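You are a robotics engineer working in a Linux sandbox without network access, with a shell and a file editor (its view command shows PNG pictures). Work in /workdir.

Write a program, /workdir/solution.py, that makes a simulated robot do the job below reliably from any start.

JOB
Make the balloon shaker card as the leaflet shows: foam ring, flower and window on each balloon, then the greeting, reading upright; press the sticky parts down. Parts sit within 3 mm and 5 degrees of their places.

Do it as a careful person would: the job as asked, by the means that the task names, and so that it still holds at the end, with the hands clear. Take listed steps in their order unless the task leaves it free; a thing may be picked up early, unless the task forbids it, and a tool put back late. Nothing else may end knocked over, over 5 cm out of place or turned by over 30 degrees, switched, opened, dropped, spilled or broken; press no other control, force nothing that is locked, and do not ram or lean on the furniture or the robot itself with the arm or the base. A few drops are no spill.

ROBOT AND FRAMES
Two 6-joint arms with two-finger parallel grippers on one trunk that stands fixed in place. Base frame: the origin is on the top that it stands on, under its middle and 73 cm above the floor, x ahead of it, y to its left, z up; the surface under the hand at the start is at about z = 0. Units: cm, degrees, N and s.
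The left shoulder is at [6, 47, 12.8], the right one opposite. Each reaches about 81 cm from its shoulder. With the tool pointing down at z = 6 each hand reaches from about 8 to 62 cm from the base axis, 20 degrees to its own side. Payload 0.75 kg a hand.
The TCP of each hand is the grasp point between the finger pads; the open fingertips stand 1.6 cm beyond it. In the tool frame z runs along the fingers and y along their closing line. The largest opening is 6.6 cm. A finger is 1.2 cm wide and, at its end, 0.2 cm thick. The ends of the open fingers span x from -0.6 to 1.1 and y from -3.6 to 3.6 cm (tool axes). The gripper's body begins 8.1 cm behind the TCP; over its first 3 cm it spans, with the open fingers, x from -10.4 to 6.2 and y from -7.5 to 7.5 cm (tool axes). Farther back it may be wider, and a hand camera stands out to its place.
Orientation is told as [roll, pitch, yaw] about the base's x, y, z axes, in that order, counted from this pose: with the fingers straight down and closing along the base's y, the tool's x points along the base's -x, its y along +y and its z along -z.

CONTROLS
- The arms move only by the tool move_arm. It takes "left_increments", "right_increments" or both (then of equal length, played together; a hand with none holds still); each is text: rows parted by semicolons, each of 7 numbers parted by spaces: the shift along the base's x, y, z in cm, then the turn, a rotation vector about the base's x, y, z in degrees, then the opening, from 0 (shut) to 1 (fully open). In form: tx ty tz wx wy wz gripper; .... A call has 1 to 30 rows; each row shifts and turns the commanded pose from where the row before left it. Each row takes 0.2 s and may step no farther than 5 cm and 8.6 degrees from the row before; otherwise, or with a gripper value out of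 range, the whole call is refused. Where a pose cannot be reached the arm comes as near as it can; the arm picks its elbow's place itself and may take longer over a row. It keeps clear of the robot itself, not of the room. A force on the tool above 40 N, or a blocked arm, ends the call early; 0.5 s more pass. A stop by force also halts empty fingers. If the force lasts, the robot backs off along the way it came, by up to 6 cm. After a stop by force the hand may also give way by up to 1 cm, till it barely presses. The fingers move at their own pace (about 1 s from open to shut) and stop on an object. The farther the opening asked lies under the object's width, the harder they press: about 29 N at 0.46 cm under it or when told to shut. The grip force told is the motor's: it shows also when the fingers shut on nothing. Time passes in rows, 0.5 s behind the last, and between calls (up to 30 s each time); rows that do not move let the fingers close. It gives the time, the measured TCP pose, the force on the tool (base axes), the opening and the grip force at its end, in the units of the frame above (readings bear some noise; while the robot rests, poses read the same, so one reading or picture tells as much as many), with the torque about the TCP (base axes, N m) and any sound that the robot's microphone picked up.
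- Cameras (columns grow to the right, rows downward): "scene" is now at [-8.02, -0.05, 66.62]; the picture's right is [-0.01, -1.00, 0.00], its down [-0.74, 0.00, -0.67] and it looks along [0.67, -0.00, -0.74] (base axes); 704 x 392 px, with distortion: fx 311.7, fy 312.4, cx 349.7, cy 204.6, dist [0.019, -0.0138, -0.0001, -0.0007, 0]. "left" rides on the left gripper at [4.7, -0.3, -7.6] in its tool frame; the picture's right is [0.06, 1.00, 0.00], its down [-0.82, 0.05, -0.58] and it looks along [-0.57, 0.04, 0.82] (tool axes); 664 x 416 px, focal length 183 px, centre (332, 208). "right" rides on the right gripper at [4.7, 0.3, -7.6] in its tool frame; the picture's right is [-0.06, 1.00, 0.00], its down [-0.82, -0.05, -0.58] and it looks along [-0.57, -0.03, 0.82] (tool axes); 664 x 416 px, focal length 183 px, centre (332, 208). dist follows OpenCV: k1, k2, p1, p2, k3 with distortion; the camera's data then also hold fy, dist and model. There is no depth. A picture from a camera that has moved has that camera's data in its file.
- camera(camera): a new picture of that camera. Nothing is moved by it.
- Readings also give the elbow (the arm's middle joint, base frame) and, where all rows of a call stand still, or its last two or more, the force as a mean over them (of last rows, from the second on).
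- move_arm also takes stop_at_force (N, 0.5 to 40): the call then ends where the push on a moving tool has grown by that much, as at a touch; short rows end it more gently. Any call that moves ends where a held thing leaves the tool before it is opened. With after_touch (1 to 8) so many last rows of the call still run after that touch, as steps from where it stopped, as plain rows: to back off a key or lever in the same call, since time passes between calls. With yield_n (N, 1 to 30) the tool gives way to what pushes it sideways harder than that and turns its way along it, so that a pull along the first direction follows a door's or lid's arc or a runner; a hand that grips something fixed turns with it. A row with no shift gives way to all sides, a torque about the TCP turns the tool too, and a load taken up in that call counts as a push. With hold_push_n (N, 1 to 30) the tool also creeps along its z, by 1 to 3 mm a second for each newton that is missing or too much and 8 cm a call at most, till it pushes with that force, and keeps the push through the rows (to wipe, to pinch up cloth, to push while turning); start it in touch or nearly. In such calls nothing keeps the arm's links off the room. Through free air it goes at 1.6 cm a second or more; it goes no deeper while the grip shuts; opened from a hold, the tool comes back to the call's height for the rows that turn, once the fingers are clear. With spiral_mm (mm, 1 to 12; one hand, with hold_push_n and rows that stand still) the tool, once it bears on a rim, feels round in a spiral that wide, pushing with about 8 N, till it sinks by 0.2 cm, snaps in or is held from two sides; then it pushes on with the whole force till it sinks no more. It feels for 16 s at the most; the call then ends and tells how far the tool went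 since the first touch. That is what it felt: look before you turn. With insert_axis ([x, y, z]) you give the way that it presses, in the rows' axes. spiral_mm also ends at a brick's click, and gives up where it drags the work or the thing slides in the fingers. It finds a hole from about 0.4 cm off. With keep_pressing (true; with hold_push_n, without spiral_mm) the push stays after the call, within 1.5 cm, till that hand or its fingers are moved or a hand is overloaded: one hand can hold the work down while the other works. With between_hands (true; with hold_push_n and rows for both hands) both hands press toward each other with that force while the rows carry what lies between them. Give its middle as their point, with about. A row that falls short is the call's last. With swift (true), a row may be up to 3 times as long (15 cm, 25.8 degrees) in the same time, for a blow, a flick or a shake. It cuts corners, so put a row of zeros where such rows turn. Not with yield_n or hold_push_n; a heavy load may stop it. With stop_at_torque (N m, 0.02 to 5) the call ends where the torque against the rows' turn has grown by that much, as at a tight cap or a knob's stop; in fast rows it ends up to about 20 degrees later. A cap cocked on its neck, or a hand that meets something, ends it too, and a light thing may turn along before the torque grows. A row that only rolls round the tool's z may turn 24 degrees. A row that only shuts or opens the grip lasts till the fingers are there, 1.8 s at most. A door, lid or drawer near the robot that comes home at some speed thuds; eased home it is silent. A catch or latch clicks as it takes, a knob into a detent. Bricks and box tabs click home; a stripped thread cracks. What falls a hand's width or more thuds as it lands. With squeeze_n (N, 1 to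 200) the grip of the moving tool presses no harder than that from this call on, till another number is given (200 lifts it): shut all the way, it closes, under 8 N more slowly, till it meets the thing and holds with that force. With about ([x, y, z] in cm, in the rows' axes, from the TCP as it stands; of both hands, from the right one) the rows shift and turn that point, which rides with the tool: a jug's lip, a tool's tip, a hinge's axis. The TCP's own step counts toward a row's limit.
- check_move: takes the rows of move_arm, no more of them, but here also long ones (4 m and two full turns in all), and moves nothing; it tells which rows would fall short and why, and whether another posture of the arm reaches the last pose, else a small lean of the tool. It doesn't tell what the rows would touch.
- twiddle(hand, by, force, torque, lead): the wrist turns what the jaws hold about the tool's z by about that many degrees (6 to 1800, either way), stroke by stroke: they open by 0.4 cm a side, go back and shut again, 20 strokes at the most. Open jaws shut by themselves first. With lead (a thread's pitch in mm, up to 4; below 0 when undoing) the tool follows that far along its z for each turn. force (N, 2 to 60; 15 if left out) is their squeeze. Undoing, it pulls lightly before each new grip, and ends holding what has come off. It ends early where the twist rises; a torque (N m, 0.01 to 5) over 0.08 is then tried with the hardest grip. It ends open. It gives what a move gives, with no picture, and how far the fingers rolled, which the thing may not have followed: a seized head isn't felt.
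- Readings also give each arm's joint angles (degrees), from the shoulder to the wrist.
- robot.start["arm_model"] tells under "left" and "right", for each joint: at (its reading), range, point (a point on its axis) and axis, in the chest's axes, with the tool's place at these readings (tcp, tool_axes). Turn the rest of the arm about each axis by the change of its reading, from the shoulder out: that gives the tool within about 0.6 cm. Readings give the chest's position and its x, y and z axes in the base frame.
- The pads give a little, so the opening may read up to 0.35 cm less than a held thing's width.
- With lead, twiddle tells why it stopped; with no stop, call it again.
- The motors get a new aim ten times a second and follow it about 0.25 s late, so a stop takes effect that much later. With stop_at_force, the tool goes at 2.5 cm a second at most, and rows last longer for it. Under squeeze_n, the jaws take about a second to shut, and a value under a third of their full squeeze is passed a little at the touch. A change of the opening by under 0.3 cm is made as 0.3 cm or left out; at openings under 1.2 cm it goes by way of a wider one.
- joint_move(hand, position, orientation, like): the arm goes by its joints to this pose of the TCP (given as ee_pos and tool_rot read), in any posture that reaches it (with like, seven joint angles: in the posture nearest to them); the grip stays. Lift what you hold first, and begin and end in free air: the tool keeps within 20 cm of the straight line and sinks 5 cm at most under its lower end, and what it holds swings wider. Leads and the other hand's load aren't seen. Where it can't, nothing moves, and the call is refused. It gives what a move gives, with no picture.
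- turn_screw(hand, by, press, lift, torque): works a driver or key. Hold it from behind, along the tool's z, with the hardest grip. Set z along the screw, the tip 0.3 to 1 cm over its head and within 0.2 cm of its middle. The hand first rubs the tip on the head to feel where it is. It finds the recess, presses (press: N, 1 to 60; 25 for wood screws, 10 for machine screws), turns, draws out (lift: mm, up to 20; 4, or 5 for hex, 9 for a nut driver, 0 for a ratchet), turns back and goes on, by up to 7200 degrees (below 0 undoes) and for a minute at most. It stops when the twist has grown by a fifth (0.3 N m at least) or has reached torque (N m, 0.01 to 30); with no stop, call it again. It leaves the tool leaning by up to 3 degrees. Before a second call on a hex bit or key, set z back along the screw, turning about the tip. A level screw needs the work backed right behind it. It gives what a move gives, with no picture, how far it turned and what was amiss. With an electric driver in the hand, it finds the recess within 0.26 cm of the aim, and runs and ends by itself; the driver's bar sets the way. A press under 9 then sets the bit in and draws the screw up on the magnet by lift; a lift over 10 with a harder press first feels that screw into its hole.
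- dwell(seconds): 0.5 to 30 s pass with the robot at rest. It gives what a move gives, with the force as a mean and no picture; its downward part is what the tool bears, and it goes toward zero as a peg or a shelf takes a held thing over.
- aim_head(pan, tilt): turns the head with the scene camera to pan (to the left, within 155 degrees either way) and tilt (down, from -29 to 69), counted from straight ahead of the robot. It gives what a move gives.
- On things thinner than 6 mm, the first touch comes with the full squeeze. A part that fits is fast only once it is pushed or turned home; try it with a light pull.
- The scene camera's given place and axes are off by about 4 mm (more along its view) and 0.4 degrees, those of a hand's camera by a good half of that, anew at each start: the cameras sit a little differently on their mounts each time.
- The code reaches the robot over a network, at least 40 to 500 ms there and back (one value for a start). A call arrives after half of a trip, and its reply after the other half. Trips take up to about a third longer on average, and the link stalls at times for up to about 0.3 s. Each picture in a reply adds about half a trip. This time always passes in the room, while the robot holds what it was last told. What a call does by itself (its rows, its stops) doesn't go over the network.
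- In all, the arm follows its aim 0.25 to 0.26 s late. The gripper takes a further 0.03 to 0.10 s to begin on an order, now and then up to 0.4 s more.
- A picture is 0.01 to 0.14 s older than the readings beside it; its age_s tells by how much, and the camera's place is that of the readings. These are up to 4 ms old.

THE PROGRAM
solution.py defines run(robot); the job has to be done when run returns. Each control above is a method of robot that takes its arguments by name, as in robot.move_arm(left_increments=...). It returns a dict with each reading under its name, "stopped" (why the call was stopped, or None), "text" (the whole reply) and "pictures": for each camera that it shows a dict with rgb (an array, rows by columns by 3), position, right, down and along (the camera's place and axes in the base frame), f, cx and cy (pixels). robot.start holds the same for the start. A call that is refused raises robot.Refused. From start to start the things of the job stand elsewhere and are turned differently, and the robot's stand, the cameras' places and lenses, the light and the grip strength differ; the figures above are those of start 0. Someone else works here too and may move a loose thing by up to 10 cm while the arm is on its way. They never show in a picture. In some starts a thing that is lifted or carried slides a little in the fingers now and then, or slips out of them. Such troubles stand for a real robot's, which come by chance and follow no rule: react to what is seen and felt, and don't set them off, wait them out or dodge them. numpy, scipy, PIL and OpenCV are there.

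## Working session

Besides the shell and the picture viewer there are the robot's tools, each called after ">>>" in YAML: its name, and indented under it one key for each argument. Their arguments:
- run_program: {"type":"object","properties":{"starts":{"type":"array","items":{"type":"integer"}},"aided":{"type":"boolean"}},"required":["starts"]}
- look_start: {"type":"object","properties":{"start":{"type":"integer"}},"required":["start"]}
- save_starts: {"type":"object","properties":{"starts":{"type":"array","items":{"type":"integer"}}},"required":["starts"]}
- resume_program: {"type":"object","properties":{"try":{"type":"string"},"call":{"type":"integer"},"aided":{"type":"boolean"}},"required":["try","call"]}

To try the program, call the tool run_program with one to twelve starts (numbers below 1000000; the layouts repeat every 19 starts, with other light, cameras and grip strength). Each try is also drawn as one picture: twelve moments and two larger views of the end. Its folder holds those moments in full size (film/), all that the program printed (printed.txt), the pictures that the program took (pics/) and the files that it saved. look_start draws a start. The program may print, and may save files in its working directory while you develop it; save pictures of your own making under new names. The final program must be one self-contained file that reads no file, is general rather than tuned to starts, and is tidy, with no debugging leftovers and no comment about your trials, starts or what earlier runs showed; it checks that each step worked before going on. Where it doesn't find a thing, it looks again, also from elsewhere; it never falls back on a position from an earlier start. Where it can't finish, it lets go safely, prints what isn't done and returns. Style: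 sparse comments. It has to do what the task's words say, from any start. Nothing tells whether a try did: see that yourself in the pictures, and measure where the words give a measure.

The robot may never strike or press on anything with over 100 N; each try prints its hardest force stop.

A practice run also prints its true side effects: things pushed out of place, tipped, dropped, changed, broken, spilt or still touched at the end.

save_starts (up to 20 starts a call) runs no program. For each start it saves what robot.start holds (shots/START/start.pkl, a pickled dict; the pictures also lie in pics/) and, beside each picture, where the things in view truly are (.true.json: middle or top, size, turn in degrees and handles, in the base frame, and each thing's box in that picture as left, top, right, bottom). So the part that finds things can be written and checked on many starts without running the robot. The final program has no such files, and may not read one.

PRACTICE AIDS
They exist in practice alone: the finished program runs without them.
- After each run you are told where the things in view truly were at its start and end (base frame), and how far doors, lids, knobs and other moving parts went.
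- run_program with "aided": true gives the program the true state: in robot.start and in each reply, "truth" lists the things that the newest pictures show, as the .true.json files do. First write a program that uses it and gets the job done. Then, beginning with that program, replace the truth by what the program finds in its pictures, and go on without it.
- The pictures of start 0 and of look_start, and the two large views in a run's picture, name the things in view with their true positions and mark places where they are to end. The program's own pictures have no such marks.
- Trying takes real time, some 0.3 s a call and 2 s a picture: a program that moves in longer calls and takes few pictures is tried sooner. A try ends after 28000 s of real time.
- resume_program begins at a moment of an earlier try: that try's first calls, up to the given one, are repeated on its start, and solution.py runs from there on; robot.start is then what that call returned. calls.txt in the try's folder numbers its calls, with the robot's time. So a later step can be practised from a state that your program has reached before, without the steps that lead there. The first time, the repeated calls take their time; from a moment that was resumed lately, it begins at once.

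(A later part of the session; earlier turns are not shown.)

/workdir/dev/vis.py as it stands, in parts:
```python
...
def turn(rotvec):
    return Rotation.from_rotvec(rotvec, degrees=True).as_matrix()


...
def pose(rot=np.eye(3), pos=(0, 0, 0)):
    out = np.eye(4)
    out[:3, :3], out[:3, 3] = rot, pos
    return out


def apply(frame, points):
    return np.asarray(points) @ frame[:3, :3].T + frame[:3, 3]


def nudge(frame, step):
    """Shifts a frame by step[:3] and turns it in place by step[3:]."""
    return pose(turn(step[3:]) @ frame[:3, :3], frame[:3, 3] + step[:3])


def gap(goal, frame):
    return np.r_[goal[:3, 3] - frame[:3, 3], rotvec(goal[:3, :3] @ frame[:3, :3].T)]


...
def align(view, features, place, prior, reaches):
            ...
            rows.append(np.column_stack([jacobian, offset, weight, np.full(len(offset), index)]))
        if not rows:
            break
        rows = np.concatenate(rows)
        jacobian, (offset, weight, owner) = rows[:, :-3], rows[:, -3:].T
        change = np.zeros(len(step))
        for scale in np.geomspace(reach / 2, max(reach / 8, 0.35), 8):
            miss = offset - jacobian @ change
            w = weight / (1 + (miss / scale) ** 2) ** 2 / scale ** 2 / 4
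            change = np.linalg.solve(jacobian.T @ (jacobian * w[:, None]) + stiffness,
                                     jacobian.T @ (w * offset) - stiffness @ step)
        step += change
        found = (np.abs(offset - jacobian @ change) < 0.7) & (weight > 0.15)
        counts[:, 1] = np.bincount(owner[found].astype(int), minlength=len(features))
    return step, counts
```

View /tmp/c.png

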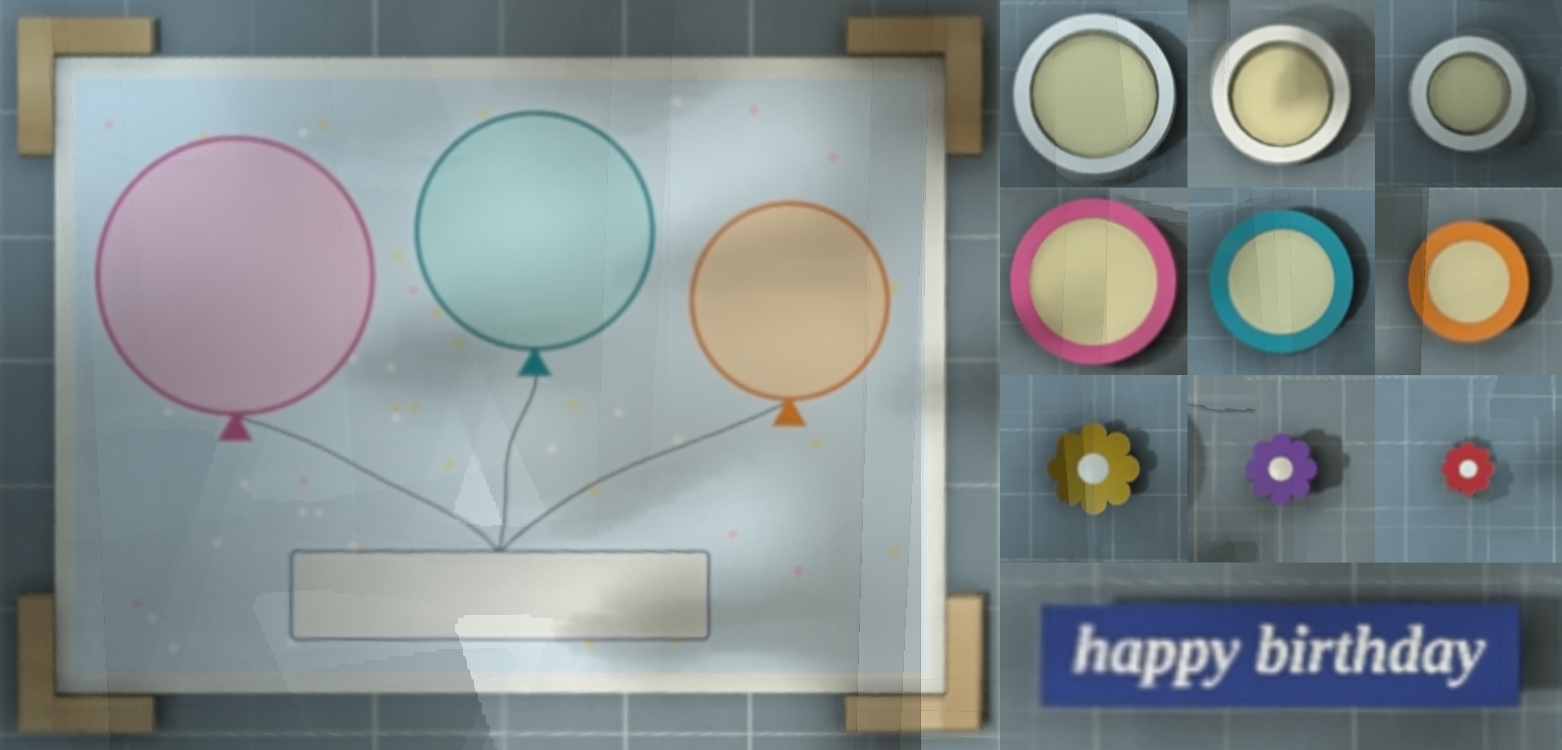

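View /tmp/b.png

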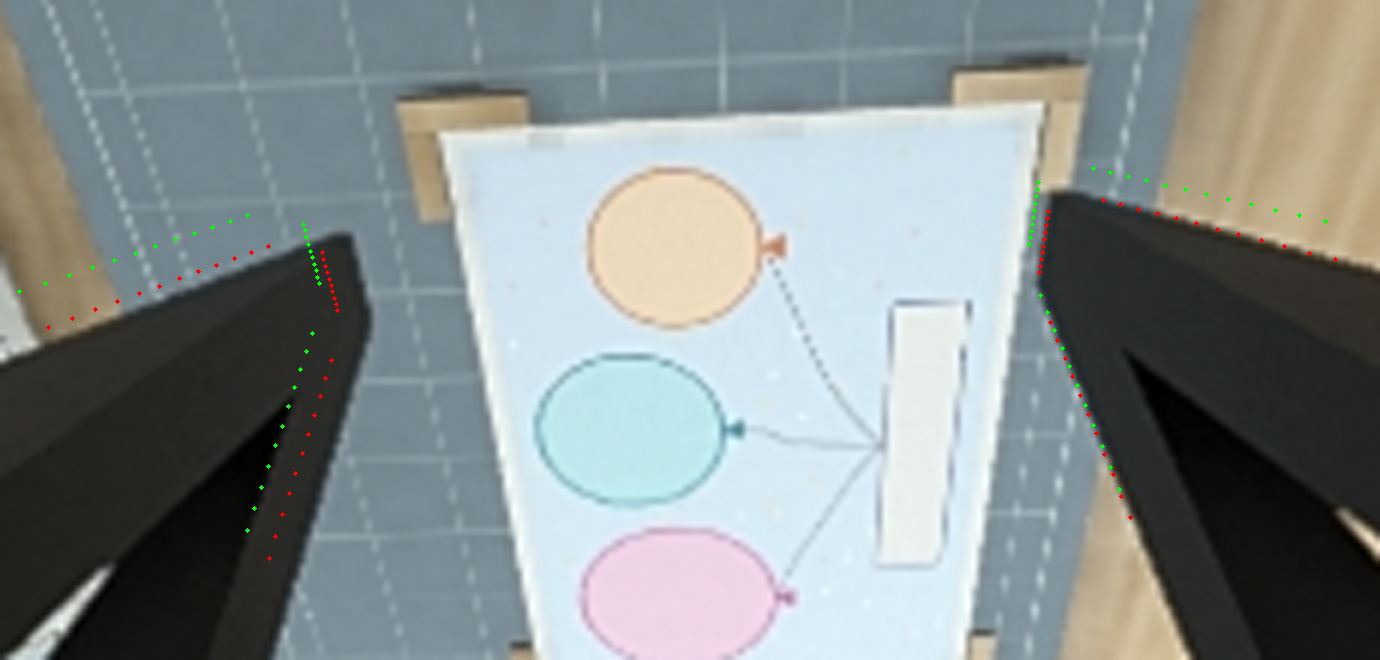

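```bash
cd /workdir/dev; sed -i 's|w = weight / (1 + (miss / scale) \*\* 2) \*\* 2 / scale \*\* 2 / 4|w = weight / (1 + (miss / scale) ** 2) ** 2|' vis.py; python3 trk.py | sed 's/  */ /g' | grep mount | tail -2; python3 - <<'EOF'
import numpy as np,cv2
b=np.load('parts.npy').astype('f4');a=np.load('card.npy').astype('f4')
def prof(im,c,ang=None):
    r=np.arange(0,3.25,.01);t=np.linspace(0,2*np.pi,360,endpoint=False) if ang is None else np.radians(ang)
    P=cv2.remap(im,(c[0]+50*r*np.cos(t)[:,None]).astype('f4'),(c[1]+50*r*np.sin(t)[:,None]).astype('f4'),1)
    return r,P.mean(0)
from scipy.signal import find_peaks
for k in range(9):
    c=(330*(k%3)+164.5,330*(k//3)+164.5)
    for ang in ([None] if k<6 else [np.arange(8)*45.+d for d in(0,7,14,19,22.5)]):
        r,P=prof(b,c,ang);g=np.linalg.norm(np.gradient(P,axis=0),axis=1)
        print(k,None if ang is None else ang[0],[round(float(r[i]),2) for i in find_peaks(g,height=3,distance=8)[0]],end=' | ')
    print()
for x,y in((2,5.3),(2.9,-.7),(1.5,-5.8)):
    out=[]
    for an in(0,90+25,180,270):
        r,P=prof(a,(499.5-50*y,374.5-50*x),np.arange(-8,9.)+an);out.append(round(float(r[150+P[150:300].mean(1).argmin()]),2))
    print(out)
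print(((374.5-(520+a[520:570,320:470].mean((1,2)).argmin()))/50,(374.5-(620+a[620:660,320:450].mean((1,2)).argmin()))/50,(499.5-(270+a[560:630,270:310].mean((0,2)).argmin()))/50,(499.5-(690+a[560:630,690:730].mean((0,2)).argmin()))/50))
EOF
cat > arm.py <<'EOF'


DOWN = np.diag([-1.0, 1.0, -1.0])
TIP = pose(pos=(0.25, 0.0, 1.6))  # middle of the fingertips' ends in the tool frame
MAX_OPENING = 6.6
JOINTS = [0, 1, 3, 4, 5, 6]
JOINT_PLAY = np.array([0.17, 1.15, 0.5, 0.2, 0.3, 0.17])  # half the dead band that friction leaves
JOINT_STILL = np.array([0.02, 0.03, 0.04, 0.08, 0.08, 0.1])


class Chain:
    """Kinematics of one arm, from its joints to the tool."""

    def __init__(self, model, chest):
        self.at = np.array(model["at"])[JOINTS]
        self.points = apply(chest, np.array(model["point"])[JOINTS])
        axes = np.array(model["axis"])[JOINTS] @ chest[:3, :3].T
        self.axes = axes / np.linalg.norm(axes, axis=1, keepdims=True)
        self.tool = chest @ pose(Rotation.from_matrix(np.transpose(model["tool_axes"])).as_matrix(), model["tcp"])

    def forward(self, q):
        frame, axes, points = np.eye(4), [], []
        for rot, axis, point in zip(turn(self.axes * (q - self.at)[:, None]), self.axes, self.points):
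            axes.append(frame[:3, :3] @ axis)
            points.append(apply(frame, point))
            frame = frame @ pose(rot, point - rot @ point)
        tool = frame @ self.tool
        return tool, np.vstack([np.radians(np.cross(axes, tool[:3, 3] - points).T), np.transpose(axes)])

    def inverse(self, goal, q):
        for _ in range(30):
            tool, jacobian = self.forward(q)
            change = np.linalg.solve(jacobian.T @ jacobian + 1e-5 * np.eye(6), jacobian.T @ gap(goal, tool))
            q = q + change / max(1.0, np.abs(change).max() / 15)
            if np.abs(change).max() < 1e-3:
                break
        return q


class Arm:
    """Moves one arm by its own readings, leading each joint by the play that its friction leaves."""

    def __init__(self, robot, side):
        self.robot, self.side = robot, side
        start = robot.start
        self.chain = Chain(start["arm_model"][side], pose(np.transpose(start["chest axes"]), start["chest position"]))
        self.read(start)
        self.aim = self.tool
        self.grip = self.width / MAX_OPENING
        self.bias = np.zeros(6)
        self.play = JOINT_PLAY.copy()
        self.way = np.zeros(6)

    def read(self, reply):
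        rot = Rotation.from_euler("xyz", reply[self.side + "_tool_rot"], degrees=True).as_matrix() @ DOWN
        self.tool = pose(rot, reply[self.side + "_ee_pos"])
        q = np.array(reply[self.side + "_joint angles"])[JOINTS]
        tool, jacobian = self.chain.forward(q)
        weight = jacobian.T / np.square([0.02, 0.02, 0.02, 0.08, 0.08, 0.08])
        self.q = q + np.linalg.solve(weight @ jacobian + np.eye(6) / 0.06 ** 2, weight @ gap(self.tool, tool))
        self.width = reply[self.side + "_gripper_width"]
        self.force = np.array(reply.get(self.side + "_mean force", reply[self.side + "_wrist_force"]))

    def send(self, aims, **options):
        rows = []
        for aim in aims:
            step = gap(aim, self.aim)
            count = int(max(np.linalg.norm(step[:3]) / 4.9, np.linalg.norm(step[3:]) / 8.4)) + 1
            rows += [" ".join(f"{v:.4f}" for v in (*step / count, self.grip))] * count
            self.aim = aim
        for first in range(0, len(rows), 30):
            reply = self.robot.move_arm(**{self.side + "_increments": ";".join(rows[first:first + 30])}, **options)
            self.read(reply)
            log("move", self.side, self.aim, reply)
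            if reply["stopped"]:
                self.aim = self.tool
                return reply["stopped"]

    def move(self, goal, speed=3.0):
        """Takes the tool along a straight line, at speed cm a row, slowing toward the end."""
        total = gap(goal, self.tool)
        count = int(max(np.linalg.norm(total[:3]) / speed, np.linalg.norm(total[3:]) / 7) * 1.3) + 1
        shares = 1 - (1 - np.arange(1, count + 1) / count) ** (1.3 if count > 2 else 1)
        start = q = self.q
        lead = self.chain.inverse(self.aim, q) - q
        way, turned, aims = np.zeros(6), q, []
        for share in shares:
            ahead = self.chain.inverse(nudge(self.tool, total * share), q)
            moving = np.abs(ahead - turned) > JOINT_STILL
            way = np.where(moving, np.sign(ahead - turned), way)
            turned = np.where(moving, ahead, turned)
            lead = np.where(way != 0, self.bias + way * self.play, lead)
            if not aims:
                aims.append(self.chain.forward(q + lead)[0])
            q = ahead
            aims.append(self.chain.forward(turned + lead)[0])
        stopped = self.send(aims + aims[-1:])
        lead = self.chain.inverse(self.aim, self.q) - self.q
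        log("learn", self.side, start, q, self.q, way, lead, self.bias.copy(), self.play.copy())
        if not stopped:
            seen = lead - way * self.play
            moved = (way != 0) & (np.abs(self.q - start) > 0.12)
            self.bias = np.where(moved, seen, np.clip(self.bias, lead - self.play, lead + self.play))
        return stopped
EOF
cat > devlog.py <<'EOF'


import pickle
LOG = []
def log(*a):
    LOG.append(a)
EOF
cat > exp1.py <<'EOF'


def level(p, yaw): return pose(turn([0,0,yaw])@DOWN,p)
def run(robot):
    rng=np.random.default_rng(1)
    arms={h:Arm(robot,h) for h in('left','right')}
    arms['left'].move(level([30,40,26],-45));arms['right'].move(level([30,-40,26],45))
    for h,sg in(('left',1),('right',-1)):
        a=arms[h]
        for c in([33,30,9],[25,20,9],[31,5,8],[31,-8,8]):
            c=np.array(c)*[1,sg,1]
            a.move(level(c,-90*sg))
            for k in range(5):
                g=level(c+rng.normal(size=3)*(0.15,0.4,0.7)[k%3],-90*sg)
                errs=[]
                for it in range(3):
                    a.move(g,1.0);errs.append(gap(g,a.tool))
                log('err',h,c,errs)
        a.move(level([30,sg*40,26],-45*sg))
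    pickle.dump(LOG,open('log.pkl','wb'))
EOF
cat vis.py devlog.py arm.py exp1.py > ../solution.py
```

```text
17 left mount [-0.22 -0.12 -0.15 0.04 -0.03 -0.04] [66. 66.] sil [-0.23 -0.13 -0.12 0.03 -0.03 -0.04] [-0.19 -0.12 -0.21 0.07 -0.03 -0.06]
17 right mount [ 0.48 -0.26 -0.39 -0.02 0.02 0.11] [66. 66.] sil [ 0.48 -0.26 -0.37 -0.02 0.02 0.11] [ 0.47 -0.26 -0.37 -0.02 0.03 0.11]
0 None [2.12, 2.29, 2.82] | 
1 None [1.74, 1.88, 2.42] | 
2 None [1.35, 1.49, 2.02] | 
3 None [2.24, 2.91] | 
4 None [1.85, 2.52] | 
5 None [1.43, 2.12] | 
6 0.0 [0.02, 0.53, 1.61] | 6 7.0 [0.02, 0.54, 1.59] | 6 14.0 [0.02, 0.54, 1.47] | 6 19.0 [0.02, 0.53, 1.37] | 6 22.5 [0.02, 0.54, 1.22, 1.32] | 
7 0.0 [0.42] | 7 7.0 [0.42] | 7 14.0 [0.42, 2.43] | 7 19.0 [0.42, 2.34] | 7 22.5 [0.42] | 
8 0.0 [0.3, 0.9] | 8 7.0 [0.31, 0.87] | 8 14.0 [0.31, 0.84] | 8 19.0 [0.31, 0.82] | 8 22.5 [0.31, 0.79] | 
[2.75, 2.77, 2.74, 2.73]
[2.35, 2.38, 2.36, 2.33]
[1.95, 1.98, 1.96, 1.93]
(np.float64(-3.53), np.float64(-5.29), np.float64(4.17), np.float64(-4.17))
```

>>> run_program:
  starts: [2,5]

```text
start 2: the program ran to its end; ended at 214 s after 132 calls; force stops 0; side effects: none; picture: runs/007_start2/film.png
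truly, at the start (base frame, cm): large sticky foam ring middle [33.5, 15.5, 2.9], turned -90.0 degrees; gold flower charm middle [25.5, 31.0, 2.8], turned -90.0 degrees; pink balloon window middle [33.5, -23.0, 2.7], turned -90.0 degrees; medium sticky foam ring middle [25.5, -14.5, 2.9], turned -90.0 degrees; purple flower charm middle [33.5, -30.0, 2.8], turned -90.0 degrees; teal balloon window middle [33.5, 24.0, 2.7], turned -90.0 degrees; small sticky foam ring middle [25.5, 23.0, 2.9], turned -90.0 degrees; red flower charm middle [33.5, 31.0, 2.8], turned -90.0 degrees; orange balloon window middle [33.5, -14.5, 2.7], turned -90.0 degrees; blue greeting strip middle [25.5, -25.7, 2.8], turned -90.0 degrees; printed balloon card middle [29.2, 0.5, 1.8], turned -90.0 degrees; shaker card board middle [32.0, 0.5, 1.4], turned -90.0 degrees; shaker card leaflet middle [59.0, 8.0, 13.3], turned -82.0 degrees
truly, at the end (base frame, cm): large sticky foam ring middle [33.5, 15.5, 2.9], turned -90.0 degrees; gold flower charm middle [25.5, 31.0, 2.8], turned -90.0 degrees; pink balloon window middle [33.5, -23.0, 2.7], turned -90.0 degrees; medium sticky foam ring middle [25.5, -14.5, 2.9], turned -90.0 degrees; purple flower charm middle [33.5, -30.0, 2.8], turned -90.0 degrees; teal balloon window middle [33.5, 24.0, 2.7], turned -90.0 degrees; small sticky foam ring middle [25.5, 23.0, 2.9], turned -90.0 degrees; red flower charm middle [33.5, 31.0, 2.8], turned -90.0 degrees; orange balloon window middle [33.5, -14.5, 2.7], turned -90.0 degrees; blue greeting strip middle [25.5, -25.7, 2.8], turned -90.0 degrees; yellow t-shirt middle [33.5, 51.6, 2.8], its own corners (two of the hem, then the upper outer ends) [[39.8, 49.8, 0.2], [36.9, 58.5, 0.2], [33.9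, 61.2, 0.1], [37.9, 43.4, 0.1]], the middle of its top edge [23.5, 53.7, 0.2], 21% lying open

start 5: the program ran to its end; ended at 197 s after 132 calls; force stops 0; side effects: none; picture: runs/007_start5/film.png
truly, at the start (base frame, cm): large sticky foam ring middle [33.5, 10.5, 2.9], turned -90.0 degrees; gold flower charm middle [25.5, 26.0, 2.8], turned -90.0 degrees; pink balloon window middle [33.5, -28.0, 2.7], turned -90.0 degrees; medium sticky foam ring middle [25.5, -19.5, 2.9], turned -90.0 degrees; purple flower charm middle [33.5, -35.0, 2.8], turned -90.0 degrees; teal balloon window middle [33.5, 19.0, 2.7], turned -90.0 degrees; small sticky foam ring middle [25.5, 18.0, 2.9], turned -90.0 degrees; red flower charm middle [33.5, 26.0, 2.8], turned -90.0 degrees; orange balloon window middle [33.5, -19.5, 2.7], turned -90.0 degrees; blue greeting strip middle [25.5, -30.7, 2.8], turned -90.0 degrees; printed balloon card middle [29.2, -4.5, 1.8], turned -90.0 degrees; shaker card board middle [32.0, -4.5, 1.4], turned -90.0 degrees; shaker card leaflet middle [59.9, -2.3, 13.3], turned -94.0 degrees
truly, at the end (base frame, cm): large sticky foam ring middle [33.5, 10.5, 2.9], turned -90.0 degrees; gold flower charm middle [25.5, 26.0, 2.8], turned -90.0 degrees; pink balloon window middle [33.5, -28.0, 2.7], turned -90.0 degrees; medium sticky foam ring middle [25.5, -19.5, 2.9], turned -90.0 degrees; purple flower charm middle [33.5, -35.0, 2.8], turned -90.0 degrees; teal balloon window middle [33.5, 19.0, 2.7], turned -90.0 degrees; small sticky foam ring middle [25.5, 18.0, 2.9], turned -90.0 degrees; red flower charm middle [33.5, 26.0, 2.8], turned -90.0 degrees; orange balloon window middle [33.5, -19.5, 2.7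], turned -90.0 degrees; blue greeting strip middle [25.5, -30.7, 2.8], turned -90.0 degrees; yellow t-shirt middle [33.5, 46.6, 2.8], its own corners (two of the hem, then the upper outer ends) [[39.8, 44.8, 0.2], [36.9, 53.5, 0.2], [33.9, 56.2, 0.1], [37.9, 38.4, 0.1]], the middle of its top edge [23.5, 48.7, 0.2], 21% lying open; printed balloon card middle [29.2, -4.5, 1.8], turned -90.0 degrees; shaker card board middle [32.0, -4.5, 1.4], turned -90.0 degrees
```

```bash
cd /workdir/dev; cat > an4.py <<'EOF'
import pickle,sys,numpy as np
np.set_printoptions(precision=2,suppress=True,linewidth=200)
for f in sys.argv[1:]:
    L=pickle.load(open(f,'rb'))
    for h in('left','right'):
        E=np.array([l[3] for l in L if l[0]=='err' and l[1]==h])
        print(f,h);print(' rms',*np.sqrt((E**2).mean(0)));print(' max',*abs(E).max(0)[:,:3])
        D=[l for l in L if l[0]=='learn' and l[1]==h][1:-1]
        st,q,q1,way,lead=[np.array([d[i] for d in D]) for i in range(2,7)]
        for j in range(6):
            mv=abs(q1-st)[:,j]>0.12
            a=lead[mv&(way[:,j]>0),j];b=lead[mv&(way[:,j]<0),j]
            if len(a) and len(b): print('  j',j,'hi %.2f+-%.2f lo %.2f+-%.2f half %.2f n %d %d'%(a.mean(),a.std(),b.mean(),b.std(),(a.mean()-b.mean())/2,len(a),len(b)))
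EOF
python3 an4.py ../runs/007_start*/log.pkl
```

```text
../runs/007_start2/log.pkl left
 rms [0.38 0.89 0.38 0.4  0.32 0.23] [0.42 0.79 0.59 0.47 0.42 0.19] [0.42 0.89 0.91 0.82 0.5  0.18]
 max [0.89 1.95 0.92] [0.96 1.84 2.17] [1.   2.2  3.46]
  j 0 hi 0.88+-0.22 lo 0.61+-0.26 half 0.14 n 24 19
  j 1 hi 0.77+-0.51 lo -1.29+-0.97 half 1.03 n 30 29
  j 2 hi 1.10+-0.37 lo 0.32+-0.78 half 0.39 n 18 26
  j 3 hi -1.35+-0.14 lo -1.60+-0.12 half 0.13 n 18 15
  j 4 hi -1.56+-0.73 lo -2.15+-0.77 half 0.29 n 25 23
  j 5 hi 1.52+-0.54 lo 1.13+-0.59 half 0.19 n 21 22
../runs/007_start2/log.pkl right
 rms [0.39 0.84 0.72 0.76 0.38 0.17] [0.35 0.77 0.53 0.63 0.41 0.2 ] [0.39 0.78 0.53 0.69 0.38 0.2 ]
 max [0.86 2.21 2.71] [0.81 2.09 1.78] [0.87 1.78 1.66]
  j 0 hi 0.63+-0.20 lo 0.32+-0.18 half 0.15 n 27 23
  j 1 hi 0.78+-0.58 lo -0.98+-0.78 half 0.88 n 32 25
  j 2 hi 0.52+-0.23 lo -0.54+-0.78 half 0.53 n 17 24
  j 3 hi -0.89+-0.14 lo -1.15+-0.13 half 0.13 n 16 19
  j 4 hi -0.27+-1.13 lo -0.77+-0.94 half 0.25 n 27 27
  j 5 hi 0.98+-0.54 lo 0.61+-0.55 half 0.19 n 22 21
../runs/007_start5/log.pkl left
 rms [0.43 0.95 0.9  0.7  0.43 0.25] [0.39 0.85 1.09 0.91 0.45 0.21] [0.51 1.12 1.07 0.85 0.44 0.18]
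 max [1.26 2.7  3.3 ] [1.   2.36 3.66] [1.74 3.56 3.02]
  j 0 hi 0.86+-0.17 lo 0.54+-0.18 half 0.16 n 20 23
  j 1 hi 1.65+-2.19 lo -0.73+-1.30 half 1.19 n 30 27
  j 2 hi 0.83+-2.39 lo -0.41+-2.74 half 0.62 n 23 30
  j 3 hi -1.38+-0.23 lo -1.60+-0.24 half 0.11 n 20 23
  j 4 hi -2.23+-1.43 lo -2.12+-1.56 half -0.06 n 26 28
  j 5 hi 1.29+-0.48 lo 0.87+-0.60 half 0.21 n 14 18
../runs/007_start5/log.pkl right
 rms [0.46 0.97 0.8  0.79 0.41 0.21] [0.44 0.89 0.6  0.58 0.3  0.19] [0.51 1.12 0.53 0.33 0.27 0.16]
 max [1.22 2.35 2.38] [1.09 2.13 1.86] [1.16 2.69 1.42]
  j 0 hi 0.56+-0.12 lo 0.17+-0.19 half 0.20 n 22 15
  j 1 hi 1.10+-0.84 lo -0.92+-0.77 half 1.01 n 27 26
  j 2 hi -0.71+-1.73 lo -1.55+-1.25 half 0.42 n 22 33
  j 3 hi -0.72+-0.18 lo -1.02+-0.25 half 0.15 n 17 19
  j 4 hi 0.63+-0.98 lo 0.01+-1.03 half 0.31 n 28 23
  j 5 hi 0.88+-0.45 lo 0.37+-0.51 half 0.25 n 22 15
```

```bash
cd /workdir/dev; cat > an5.py <<'EOF'
import pickle,sys,numpy as np
exec(open('vis.py').read()+open('devlog.py').read()+open('arm.py').read())
np.set_printoptions(precision=2,suppress=True,linewidth=200)
L=pickle.load(open(sys.argv[1],'rb'));st=pickle.load(open('../shots/2/start.pkl','rb'))
C=Chain(st['arm_model']['left'],pose(np.transpose(st["chest axes"]), st["chest position"]))
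n=0
for l in L:
    if l[0]=='move' and l[1]=='left':
        r=l[3];q=np.array(r['left_joint angles'])[JOINTS];tool=pose(Rotation.from_euler("xyz", r["left_tool_rot"], degrees=True).as_matrix() @ DOWN,r['left_ee_pos'])
        n+=1
        if n<12 or n%12==0: print('aim',l[2][:3,3],'tool',tool[:3,3],'fkerr',gap(tool,C.forward(q)[0]),r['stopped'])
    if l[0]=='learn' and l[1]=='left' and n<12: print('   want',l[3]-l[2],'got',l[4]-l[2],l[5],'lead',l[6],'bias',l[7])
EOF
python3 an5.py ../runs/007_start2/log.pkl | sed 's/  */ /g'
```

```text
aim [29.51 40.17 26.24] tool [29.74 39.92 26.71] fkerr [ 0.06 -0.03 -0.01 -0.02 -0.04 0. ] None
 want [-37.23 -46.21 50.04 0.06 -4.66 -82.17] got [-38.04 -46.45 48.88 1.5 -3.15 -82.72] [-1. -1. 1. 1. 1. -1.] lead [ 0.64 -0.9 1.65 -1.3 -1.21 0.38] bias [0. 0. 0. 0. 0. 0.]
aim [32.59 30.23 7.48] tool [32.52 30.34 8.7 ] fkerr [-0.01 -0.01 0. 0.05 0.07 -0.01] None
 want [ 16.74 19.41 15.35 -1.46 -34.89 -28.5 ] got [ 16.7 19.65 15.74 -1.51 -33.91 -29.6 ] [ 1. 1. 1. -1. -1. -1.] lead [ 1.02 1.16 1.26 -1.65 -2.79 1.48] bias [ 0.81 0.25 1.15 -1.5 -1.51 0.55]
aim [33.88 29.75 9.61] tool [33.36 30.22 9.41] fkerr [-0.01 0. -0.03 0.03 0.07 -0.02] None
 want [-0.2 -0.32 -0.4 0.05 -0.89 0.87] got [-0.61 -0.57 -0.88 -0. -0.62 0.39] [-1. -1. -1. 0. -1. 1.] lead [ 1.09 -0.9 0.75 -1.64 -3.06 2.3 ] bias [ 0.85 0.01 0.76 -1.45 -2.49 1.65]
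aim [32.82 29.93 7.47] tool [32.91 30.11 8.65] fkerr [ 0.04 -0.03 0.02 0.05 -0.05 -0.12] None
 want [ 0.41 0.25 0.49 0.05 -0.27 0.47] got [ 0.72 0.77 0.73 -0.23 -0.42 1.08] [ 1. 1. 1. 0. -1. 1.] lead [ 1.11 0.88 1.51 -1.41 -2.91 1.69] bias [ 1.26 0.25 1.25 -1.45 -2.76 2.13]
aim [33.53 29.76 9.63] tool [33.2 30.07 9.43] fkerr [ 0. -0.05 0.04 -0.02 0. -0.01] None
 want [-0.32 -0.52 -0.24 0.29 0.15 -0.6 ] got [-0.49 -0.82 -0.68 0.46 0.52 -0.87] [-1. -1. -1. 1. 1. -1.] lead [ 0.94 -1.12 0.95 -1.42 -2.68 1.61] bias [ 0.94 -0.27 1.01 -1.45 -2.61 1.52]
aim [32.45 30.19 8.91] tool [32.38 30.4 9.2 ] fkerr [ 0.03 -0. 0.01 0.04 -0.02 -0.03] None
 want [ 0.36 -0.89 1.57 -0.17 -0.32 0.44] got [ 0.55 -1.38 2.11 -0.45 -0.81 0.79] [ 1. -1. 1. -1. -1. 1.] lead [ 1.08 -0.63 1.42 -1.55 -2.78 1.61] bias [ 1.11 0.03 1.45 -1.62 -2.98 1.78]
aim [32.78 30.1 8.07] tool [32.37 30.4 8.74] fkerr [ 0. -0.01 -0.01 0.01 0.08 0.04] None
 want [-0.2 0.49 -0.53 0.28 0.5 -0.34] got [-0.19 1.42 -0.68 0.34 0.91 -0.48] [-1. 1. -1. 1. 1. -1.] lead [ 0.74 0.74 0.56 -1.21 -2.6 1.41] bias [ 0.91 0.52 0.92 -1.35 -2.48 1.44]
aim [32.69 30.15 9.33] tool [32.52 30.31 9.6 ] fkerr [ 0.02 -0.04 0.01 -0.05 0.02 0. ] None
 want [-0.01 -0.93 0.15 -0.07 -0.42 0.14] got [-0.18 -1.81 0.27 0.31 -0.62 -0.01] [ 0. -1. 1. 0. -1. 1.] lead [ 0.92 -0.68 1.44 -1.52 -2.99 1.9 ] bias [ 0.91 -0.41 1.06 -1.41 -2.9 1.58]
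aim [33.06 30.23 8.17] tool [32.6 30.39 8.84] fkerr [ 0.02 -0.01 0. 0.02 0.02 -0.06] None
 want [-0.03 0.98 -0.41 -0.37 0.39 -0.06] got [-0. 1.8 -0.48 -0.33 0.41 0.48] [-1. 1. -1. -1. 1. 0.] lead [ 0.71 0.8 0.51 -1.65 -2.41 1.42] bias [ 0.91 0.47 0.94 -1.41 -2.69 1.73]
aim [32.71 30.47 9.39] tool [32.62 30.47 9.55] fkerr [-0.04 -0.03 -0. 0.06 0.04 -0.08] None
 want [-0.03 -0.82 0.07 -0.04 -0.02 -0.54] got [-0.06 -1.32 0.03 -0.18 0.23 -0.39] [-1. -1. 1. 0. 0. -1.] lead [ 0.74 -1. 1.55 -1.47 -2.64 1.27] bias [ 0.88 -0.35 1.01 -1.45 -2.71 1.59]
aim [32.56 30.21 7.85] tool [32.56 30.41 8.92] fkerr [ 0.04 -0.04 0. -0.07 -0.04 -0.07] None
 want [ 0.03 0.5 0.04 0.14 -0.25 -0.15] got [ 0.17 0.93 0.24 0. -0.47 -0.21] [ 1. 1. 0. 1. -1. -1.] lead [ 0.91 0.87 1.31 -1.11 -2.79 1.33] bias [ 0.88 0.15 1.05 -1.45 -2.71 1.44]
aim [33.46 29.52 8.35] tool [33.08 29.83 9.02] fkerr [ 0.01 -0.06 0.01 -0.01 -0.08 -0.05] None
aim [24.8 19.42 8.03] tool [24.64 19.92 8.71] fkerr [-0. -0.02 0.01 0.02 -0.07 -0.01] None
aim [31.58 4.69 8.93] tool [31.31 4.89 8.05] fkerr [-0.03 -0.03 -0.01 0.1 -0.02 -0.14] None
aim [31. 4.49 9.1 ] tool [31.04 4.6 8.05] fkerr [ 0.01 -0. -0.04 0.1 0.08 0.06] None
aim [30.59 -6.37 9.81] tool [30.24 -6.21 7.58] fkerr [-0.01 -0.04 0.02 -0.04 0.01 0.03] None
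```

```bash
cd /workdir/dev; cat > an6.py <<'EOF'
import pickle,sys,numpy as np
exec(open('vis.py').read()+open('devlog.py').read()+open('arm.py').read())
from scipy.optimize import least_squares
np.set_printoptions(precision=2,suppress=True,linewidth=200)
for sn in (2,5):
  L=pickle.load(open(f'../runs/007_start{sn}/log.pkl','rb'));st=pickle.load(open(f'../shots/{sn}/start.pkl','rb'))
  for h in('left','right'):
    C=Chain(st['arm_model'][h],pose(np.transpose(st["chest axes"]), st["chest position"]))
    M=[l for l in L if l[0]=='move' and l[1]==h][1:49];D=[l for l in L if l[0]=='learn' and l[1]==h][1:49]
    Q=np.array([d[4] for d in D]);T=[]
    for l,q in zip(M,Q):
        r=l[3];J=C.forward(q)[1]
        T.append(J[:3].T@np.array(r[h+'_wrist_force'])*180/np.pi/100+J[3:].T@r[h+'_moment'])
    T=np.array(T)
    def leads(x): return np.array([C.inverse(pose(l[2][:3,:3]@turn(x[3:6]),l[2][:3,3]+x[:3]),q)-q for l,q in zip(M,Q)])
    s=least_squares(lambda x:(leads(x)-T*x[6:]).ravel(),np.zeros(12),max_nfev=4)
    print(sn,h,'start rot',st[h+'_tool_rot'],'aim off',s.x[:6],'deg/Nm',s.x[6:],'res',s.fun.reshape(-1,6).std(0))
    ld=leads(s.x);way=np.array([d[5] for d in D]);mv=abs(Q-np.array([d[2] for d in D]))>0.15
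    for k in range(3):
        sl=slice(16*k,16*k+16);o=''
        for j in range(6):
            a=ld[sl,j][mv[sl,j]&(way[sl,j]>0)];b=ld[sl,j][mv[sl,j]&(way[sl,j]<0)]
            o+=' |%.2f(%.2f) %.2f(%.2f)'%(a.mean(),a.std(),b.mean(),b.std())
        print('   q',Q[sl].mean(0)[1:3],o)
EOF
python3 an6.py 2>/dev/null
```

```text
2 left start rot [0.8, 0.4, 0.0] aim off [-0.14  0.23  0.48  1.76 -0.11  0.02] deg/Nm [-0.25 -0.27 -0.12 -0.08  0.02 -2.32] res [0.16 0.97 0.23 0.26 0.34 0.24]
   q [ -1.66 119.28]  |0.16(0.08) 0.05(0.14) |0.81(0.14) -0.86(0.16) |0.47(0.14) -0.34(0.12) |-0.14(0.15) -0.41(0.08) |-0.06(0.11) -0.45(0.11) |0.34(0.24) -0.06(0.13)
   q [  0.33 116.75]  |0.07(0.14) -0.17(0.10) |0.72(0.10) -0.98(0.05) |0.41(0.14) -0.43(0.12) |0.26(0.05) -0.01(0.10) |-0.04(0.14) -0.42(0.10) |0.01(0.18) -0.14(0.13)
   q [30.27 74.68]  |0.10(0.12) -0.22(0.06) |0.32(0.17) -1.87(0.15) |0.12(0.21) -0.68(0.14) |0.34(0.11) 0.08(0.08) |0.46(0.15) -0.05(0.21) |0.03(0.25) -0.21(0.14)
2 right start rot [-0.5, 0.5, 0.1] aim off [-0.15 -0.18  0.2  -1.23 -0.2   0.03] deg/Nm [-0.4  -0.28 -0.15 -0.08  0.04 -2.97] res [0.15 0.88 0.17 0.23 0.2  0.25]
   q [ -0.85 119.14]  |0.18(0.13) -0.10(0.05) |0.65(0.13) -1.02(0.07) |0.35(0.08) -0.42(0.14) |nan(nan) -0.26(0.00) |-0.27(0.06) -0.25(0.09) |0.33(0.27) 0.08(0.21)
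   q [  0.61 116.93]  |0.03(0.12) -0.25(0.06) |0.67(0.07) -1.08(0.14) |0.26(0.07) -0.52(0.17) |0.29(0.11) 0.00(0.11) |0.04(0.11) -0.15(0.08) |-0.06(0.17) -0.28(0.10)
   q [29.88 75.97]  |0.08(0.04) -0.21(0.08) |0.23(0.08) -2.10(0.10) |0.41(0.17) -0.80(0.23) |0.33(0.12) 0.12(0.09) |0.23(0.12) -0.05(0.12) |0.02(0.11) -0.23(0.19)
5 left start rot [0.7, 0.3, 0.0] aim off [-0.2   0.28  0.62  1.82  0.1   0.04] deg/Nm [-0.39 -0.34 -0.13 -0.22  0.06 -1.86] res [0.13 0.92 0.22 0.26 0.32 0.22]
   q [ -1.68 119.3 ]  |0.13(0.10) -0.13(0.03) |0.80(0.07) -0.90(0.09) |0.37(0.09) -0.40(0.12) |-0.16(0.06) -0.36(0.13) |-0.04(0.12) -0.41(0.12) |0.20(0.11) 0.06(0.11)
   q [  0.32 116.77]  |0.18(0.11) -0.20(0.09) |0.65(0.09) -0.95(0.11) |0.36(0.15) -0.33(0.11) |0.31(0.12) 0.09(0.13) |-0.06(0.16) -0.41(0.17) |0.01(0.08) -0.26(0.14)
   q [30.31 74.68]  |0.16(0.08) -0.18(0.03) |0.31(0.12) -1.93(0.15) |0.15(0.18) -0.61(0.29) |0.44(0.11) 0.07(0.12) |0.36(0.30) 0.06(0.11) |0.11(0.18) -0.28(0.09)
5 right start rot [-0.2, 0.5, 0.2] aim off [-0.2  -0.17 -0.07 -0.93 -0.35  0.06] deg/Nm [-0.4  -0.31 -0.12 -0.26  0.06 -0.99] res [0.16 1.06 0.25 0.26 0.36 0.26]
   q [ -0.88 119.14]  |0.09(0.06) -0.12(0.03) |0.91(0.10) -1.03(0.11) |0.42(0.12) -0.35(0.12) |-0.05(0.11) -0.35(0.11) |-0.04(0.11) -0.47(0.16) |0.35(0.24) -0.04(0.26)
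   q [  0.64 116.92]  |0.11(0.10) -0.27(0.04) |0.88(0.14) -0.99(0.22) |0.35(0.16) -0.35(0.11) |0.19(0.02) -0.07(0.09) |-0.02(0.15) -0.44(0.14) |0.03(0.08) -0.36(0.16)
   q [29.9  75.89]  |0.27(0.07) -0.24(0.10) |0.49(0.15) -2.04(0.06) |0.14(0.15) -0.68(0.19) |0.33(0.13) 0.10(0.14) |0.53(0.11) -0.03(0.12) |0.15(0.10) -0.10(0.12)
```

```bash
cd /workdir/dev; python3 - <<'EOF'
s=open('arm.py').read()
s=s.replace('JOINT_PLAY = np.array([0.17, 1.15, 0.5, 0.2, 0.3, 0.17])  # half the dead band that friction leaves','JOINT_PLAY = np.array([0.14, 0.8, 0.36, 0.11, 0.17, 0.11])  # half the dead band that friction leaves')
i=s.index('    def move(self')
s=s[:i]+'''    def band(self, q):
        """Middle and half width of each joint's dead band; both grow with the shoulder's load."""
        load = np.sin(np.radians(q[1])) * np.array([0, 1, 0, 0, 0, 0])
        return self.bias - 1.5 * load, self.play + 0.6 * load

    def move(self, goal, speed=3.0):
        """Takes the tool along a straight line, at speed cm a row, and leaves the joints free of strain."""
        total = gap(goal, self.tool)
        count = int(max(np.linalg.norm(total[:3]) / speed, np.linalg.norm(total[3:]) / 7) * 1.3) + 1
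        shares = 1 - (1 - np.arange(1, count + 1) / count) ** (1.3 if count > 2 else 1)
        start = q = wanted = self.q
        origin = self.chain.forward(q)[0]
        way, aims = np.zeros(6), []
        for share in shares:
            q = self.chain.inverse(nudge(origin, total * share), q)
            moving = np.abs(q - wanted) > JOINT_STILL
            way = np.where(moving, np.sign(q - wanted), way)
            middle, half = self.band(q)
            if not aims:
                aims.append(wanted + self.band(wanted)[0] + way * self.band(wanted)[1] * 0.9)
            wanted = np.where(moving, q, wanted)
            aims.append(wanted + middle + way * half)
        aims += [aims[-1], aims[-1], wanted + middle]
        stopped = self.send([self.chain.forward(aim)[0] for aim in aims])
        log("learn", self.side, start, q, self.q, way, aims[-2] - self.q, self.bias.copy(), self.play.copy())
        if not stopped:
            short = (wanted - self.q) * np.abs(way)
            reversed_nearby = (way * self.way < 0) & (np.abs(self.q - start).max() < 8)
            widen = np.clip(0.25 * way * short * reversed_nearby, -0.1, 0.1)
            self.play = np.clip(self.play + widen, 0.5 * JOINT_PLAY, 1.8 * JOINT_PLAY)
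            self.bias += short - way * widen
            self.way = np.where(way != 0, way, self.way)
        return stopped
'''
open('arm.py','w').write(s)
EOF
cat > exp1.py <<'EOF'


def level(p, yaw, lean=0): return pose(turn([0,0,yaw])@turn([0,-lean,0])@DOWN,p)
def run(robot):
    rng=np.random.default_rng(1)
    arms={h:Arm(robot,h) for h in('left','right')}
    arms['left'].move(level([30,40,26],-45));arms['right'].move(level([30,-40,26],45))
    for h,sg in(('left',1),('right',-1)):
        a=arms[h]
        for c,ln in (([33,30,9],0),([25,20,9],0),([31,5,8],0),([31,-14.5,8],28)):
            c=np.array(c)*[1,sg,1]
            a.move(level(c,-70*sg,ln));a.move(level(c,-70*sg,ln))
            for k in range(5):
                g=level(c+rng.normal(size=3)*(0.15,0.4,0.7)[k%3],-70*sg,ln)
                errs=[]
                for it in range(3):
                    a.move(g,1.0);errs.append(gap(g,a.tool))
                log('err',h,c,errs)
            t=a.tool;a.read(robot.dwell(seconds=3));log('creep',gap(a.tool,t))
        a.move(level([30,sg*40,26],-45*sg))
    pickle.dump(LOG,open('log.pkl','wb'))
EOF
cat vis.py devlog.py arm.py exp1.py > ../solution.py
```

```text
(no output)
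```

>>> run_program:
  starts: [2]

```text
start 2: the program ran to its end; ended at 301 s after 148 calls; force stops 0; side effects: none; picture: runs/008_start2/film.png
truly, at the start (base frame, cm): large sticky foam ring middle [33.5, 15.5, 2.9], turned -90.0 degrees; gold flower charm middle [25.5, 31.0, 2.8], turned -90.0 degrees; pink balloon window middle [33.5, -23.0, 2.7], turned -90.0 degrees; medium sticky foam ring middle [25.5, -14.5, 2.9], turned -90.0 degrees; purple flower charm middle [33.5, -30.0, 2.8], turned -90.0 degrees; teal balloon window middle [33.5, 24.0, 2.7], turned -90.0 degrees; small sticky foam ring middle [25.5, 23.0, 2.9], turned -90.0 degrees; red flower charm middle [33.5, 31.0, 2.8], turned -90.0 degrees; orange balloon window middle [33.5, -14.5, 2.7], turned -90.0 degrees; blue greeting strip middle [25.5, -25.7, 2.8], turned -90.0 degrees; printed balloon card middle [29.2, 0.5, 1.8], turned -90.0 degrees; shaker card board middle [32.0, 0.5, 1.4], turned -90.0 degrees; shaker card leaflet middle [59.0, 8.0, 13.3], turned -82.0 degrees
truly, at the end (base frame, cm): large sticky foam ring middle [33.5, 15.5, 2.9], turned -90.0 degrees; gold flower charm middle [25.5, 31.0, 2.8], turned -90.0 degrees; pink balloon window middle [33.5, -23.0, 2.7], turned -90.0 degrees; medium sticky foam ring middle [25.5, -14.5, 2.9], turned -90.0 degrees; purple flower charm middle [33.5, -30.0, 2.8], turned -90.0 degrees; teal balloon window middle [33.5, 24.0, 2.7], turned -90.0 degrees; small sticky foam ring middle [25.5, 23.0, 2.9], turned -90.0 degrees; red flower charm middle [33.5, 31.0, 2.8], turned -90.0 degrees; orange balloon window middle [33.5, -14.5, 2.7], turned -90.0 degrees; blue greeting strip middle [25.5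, -25.7, 2.8], turned -90.0 degrees; yellow t-shirt middle [33.5, 51.6, 2.8], its own corners (two of the hem, then the upper outer ends) [[39.8, 49.8, 0.2], [36.9, 58.5, 0.2], [33.9, 61.2, 0.1], [37.9, 43.4, 0.1]], the middle of its top edge [23.5, 53.7, 0.2], 21% lying open
```

```bash
cd /workdir/dev; cat > an4.py <<'EOF'
import pickle,sys,numpy as np
np.set_printoptions(precision=2,suppress=True,linewidth=200)
for f in sys.argv[1:]:
    L=pickle.load(open(f,'rb'))
    print(np.array([l[1] for l in L if l[0]=='creep'])[:,:3].T)
    for h in('left','right'):
        E=np.array([l[3] for l in L if l[0]=='err' and l[1]==h])
        print(f,h)
        for k in range(0,len(E),5): print(' rms',*np.sqrt((E[k:k+5]**2).mean(0)))
        D=[l for l in L if l[0]=='learn' and l[1]==h][1:-1]
        if h=='left':
          for d in D[34:48]: print('want',d[3]-d[2],'short',d[3]-d[4],'play',d[8])
EOF
python3 an4.py ../runs/008_start*/log.pkl | sed 's/  */ /g'
```

```text
[[-0.01 0.02 0.01 -0.01 -0.04 0. 0.01 -0.02]
 [ 0.02 -0.04 0. -0.01 -0.01 -0.01 0. 0. ]
 [-0.01 0.04 0.05 0.02 -0.04 0. 0.03 -0.02]]
../runs/008_start2/log.pkl left
 rms [0.06 0.12 0.09 0.2 0.15 0.26] [0.12 0.05 0.07 0.24 0.17 0.13] [0.07 0.04 0.07 0.12 0.09 0.13]
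 rms [0.07 0.08 0.06 0.15 0.05 0.22] [0.06 0.08 0.09 0.07 0.12 0.19] [0.05 0.05 0.04 0.11 0.09 0.21]
 rms [0.13 0.09 0.2 0.2 0.13 0.23] [0.09 0.08 0.2 0.15 0.13 0.24] [0.08 0.14 0.13 0.26 0.19 0.13]
 rms [0.08 0.07 0.16 0.24 0.14 0.18] [0.04 0.07 0.14 0.21 0.14 0.11] [0.07 0.05 0.25 0.28 0.13 0.11]
want [ 4.25 29.13 -40.83 -0.03 11.79 4.07] short [-0.19 -0. -0.62 -0.06 0.78 -0.41] play [0.18 0.69 0.48 0.1 0.12 0.19]
want [-0.17 -0.08 -0.48 -0.12 0.64 -0.34] short [ 0.08 -0.08 0.13 0.21 0.26 -0.15] play [0.18 0.69 0.48 0.1 0.12 0.19]
want [-0.15 0.6 -0.9 0.25 0.66 -0.41] short [-0.13 0.43 -0.28 0.1 -0.04 -0.33] play [0.16 0.71 0.48 0.06 0.12 0.2 ]
want [-0.14 0.43 -0.28 0.08 -0.03 -0.36] short [ 0.01 -0.1 -0.17 -0.13 0.17 0.34] play [0.16 0.81 0.48 0.08 0.12 0.2 ]
want [ 0.04 -0.14 -0.1 -0.18 0.11 0.39] short [-0.05 -0.18 0.68 0.06 0.01 -0.3 ] play [0.16 0.81 0.48 0.08 0.12 0.2 ]
want [-0.82 -0.55 0.66 0.11 0.42 -1.05] short [-0.1 0.05 -0.39 0.1 0.07 -0.24] play [0.14 0.86 0.48 0.06 0.12 0.12]
want [-0.08 0.05 -0.4 0.06 0.05 -0.19] short [ 0.13 -0.61 0.24 0.05 0.06 0.08] play [0.17 0.86 0.38 0.09 0.12 0.18]
want [ 0.12 -0.6 0.23 0.06 0.07 0.01] short [ 0.04 0.19 -0.05 0.06 0.09 0.15] play [0.17 0.76 0.32 0.09 0.12 0.18]
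want [ 2.05 1.49 -1.97 0.06 0.7 2.24] short [-0.13 0.2 -0.08 0.07 -0.11 0.11] play [0.18 0.71 0.31 0.09 0.12 0.18]
want [-0.14 0.22 -0.11 0.1 -0.09 0.03] short [ 0.22 0.06 -0.01 -0.07 -0.3 0.13] play [0.18 0.76 0.33 0.09 0.12 0.2 ]
want [ 0.22 0.11 -0.08 -0.07 -0.24 0.14] short [-0.05 -0.04 0.11 -0.06 0.07 -0.05] play [0.13 0.76 0.33 0.09 0.2 0.2 ]
want [-1.02 -1.29 2.66 -0.02 -1.27 -1.01] short [ 0.03 -0.08 0.15 -0.01 0.02 0.17] play [0.11 0.76 0.33 0.09 0.2 0.2 ]
want [ 0.03 -0.06 0.11 -0.02 0.05 0.14] short [ 0.03 -0.05 -0.07 -0.02 0.25 0.14] play [0.11 0.78 0.37 0.09 0.2 0.16]
want [ 0.03 -0.08 -0.02 -0.02 0.2 0.14] short [-0.02 0.36 -0.23 -0.04 0.23 0.06] play [0.11 0.78 0.37 0.09 0.2 0.19]
../runs/008_start2/log.pkl right
 rms [0.15 0.07 0.06 0.21 0.13 0.29] [0.08 0.05 0.04 0.11 0.19 0.13] [0.08 0.06 0.05 0.16 0.17 0.09]
 rms [0.11 0.13 0.05 0.11 0.15 0.19] [0.11 0.08 0.07 0.23 0.21 0.15] [0.07 0.06 0.1 0.18 0.15 0.06]
 rms [0.12 0.17 0.17 0.33 0.21 0.17] [0.02 0.06 0.1 0.1 0.13 0.19] [0.05 0.08 0.2 0.4 0.17 0.06]
 rms [0.09 0.17 0.36 0.5 0.19 0.15] [0.08 0.09 0.15 0.32 0.18 0.21] [0.07 0.08 0.36 0.29 0.12 0.19]
```

```bash
cd /workdir/dev; cat > exp1.py <<'EOF'


def level(p, yaw, lean=0): return pose(turn([0,0,yaw])@turn([0,-lean,0])@DOWN,p)
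def run(robot):
    arms={h:Arm(robot,h) for h in('left','right')}
    arms['right'].move(level([30,-40,26],45))
    a=arms['left']
    g=level([31,0,9],-70)
    for j,amp,st in((0,.5,.05),(1,1.9,.1),(2,1.1,.1),(3,.6,.08),(4,.7,.08)):
        a.move(g);a.move(g)
        qc=a.chain.inverse(a.aim,a.q);t0=a.tool;J=a.chain.forward(a.q)[1][:3,j];out=[]
        for v in list(np.arange(st,amp,st))+list(np.arange(amp,-amp,-st*2 if j==1 else -st))+list(np.arange(-amp,0,st*2)):
            a.send([a.chain.forward(qc+np.eye(6)[j]*v)[0]])
            out.append((v,(a.tool[:3,3]-t0[:3,3])@J/(J@J)))
        log('sweep',j,out)
    out=[]
    for n in(1,3,8):
      for rep in range(3):
        for v in(1.6,-1.6):
            if not out: a.move(g);a.move(g);qc=a.chain.inverse(a.aim,a.q);t0=a.tool;J=a.chain.forward(a.q)[1][:3,1];u=0
            a.send([a.chain.forward(qc+np.eye(6)[1]*w)[0] for w in np.linspace(u,v,n+1)[1:]]);u=v
            out.append((n,v,(a.tool[:3,3]-t0[:3,3])@J/(J@J)))
    print(np.round(out,2).T)
    pickle.dump(LOG,open('log.pkl','wb'))
EOF
cat vis.py devlog.py arm.py exp1.py > ../solution.py
```

```text
(no output)
```

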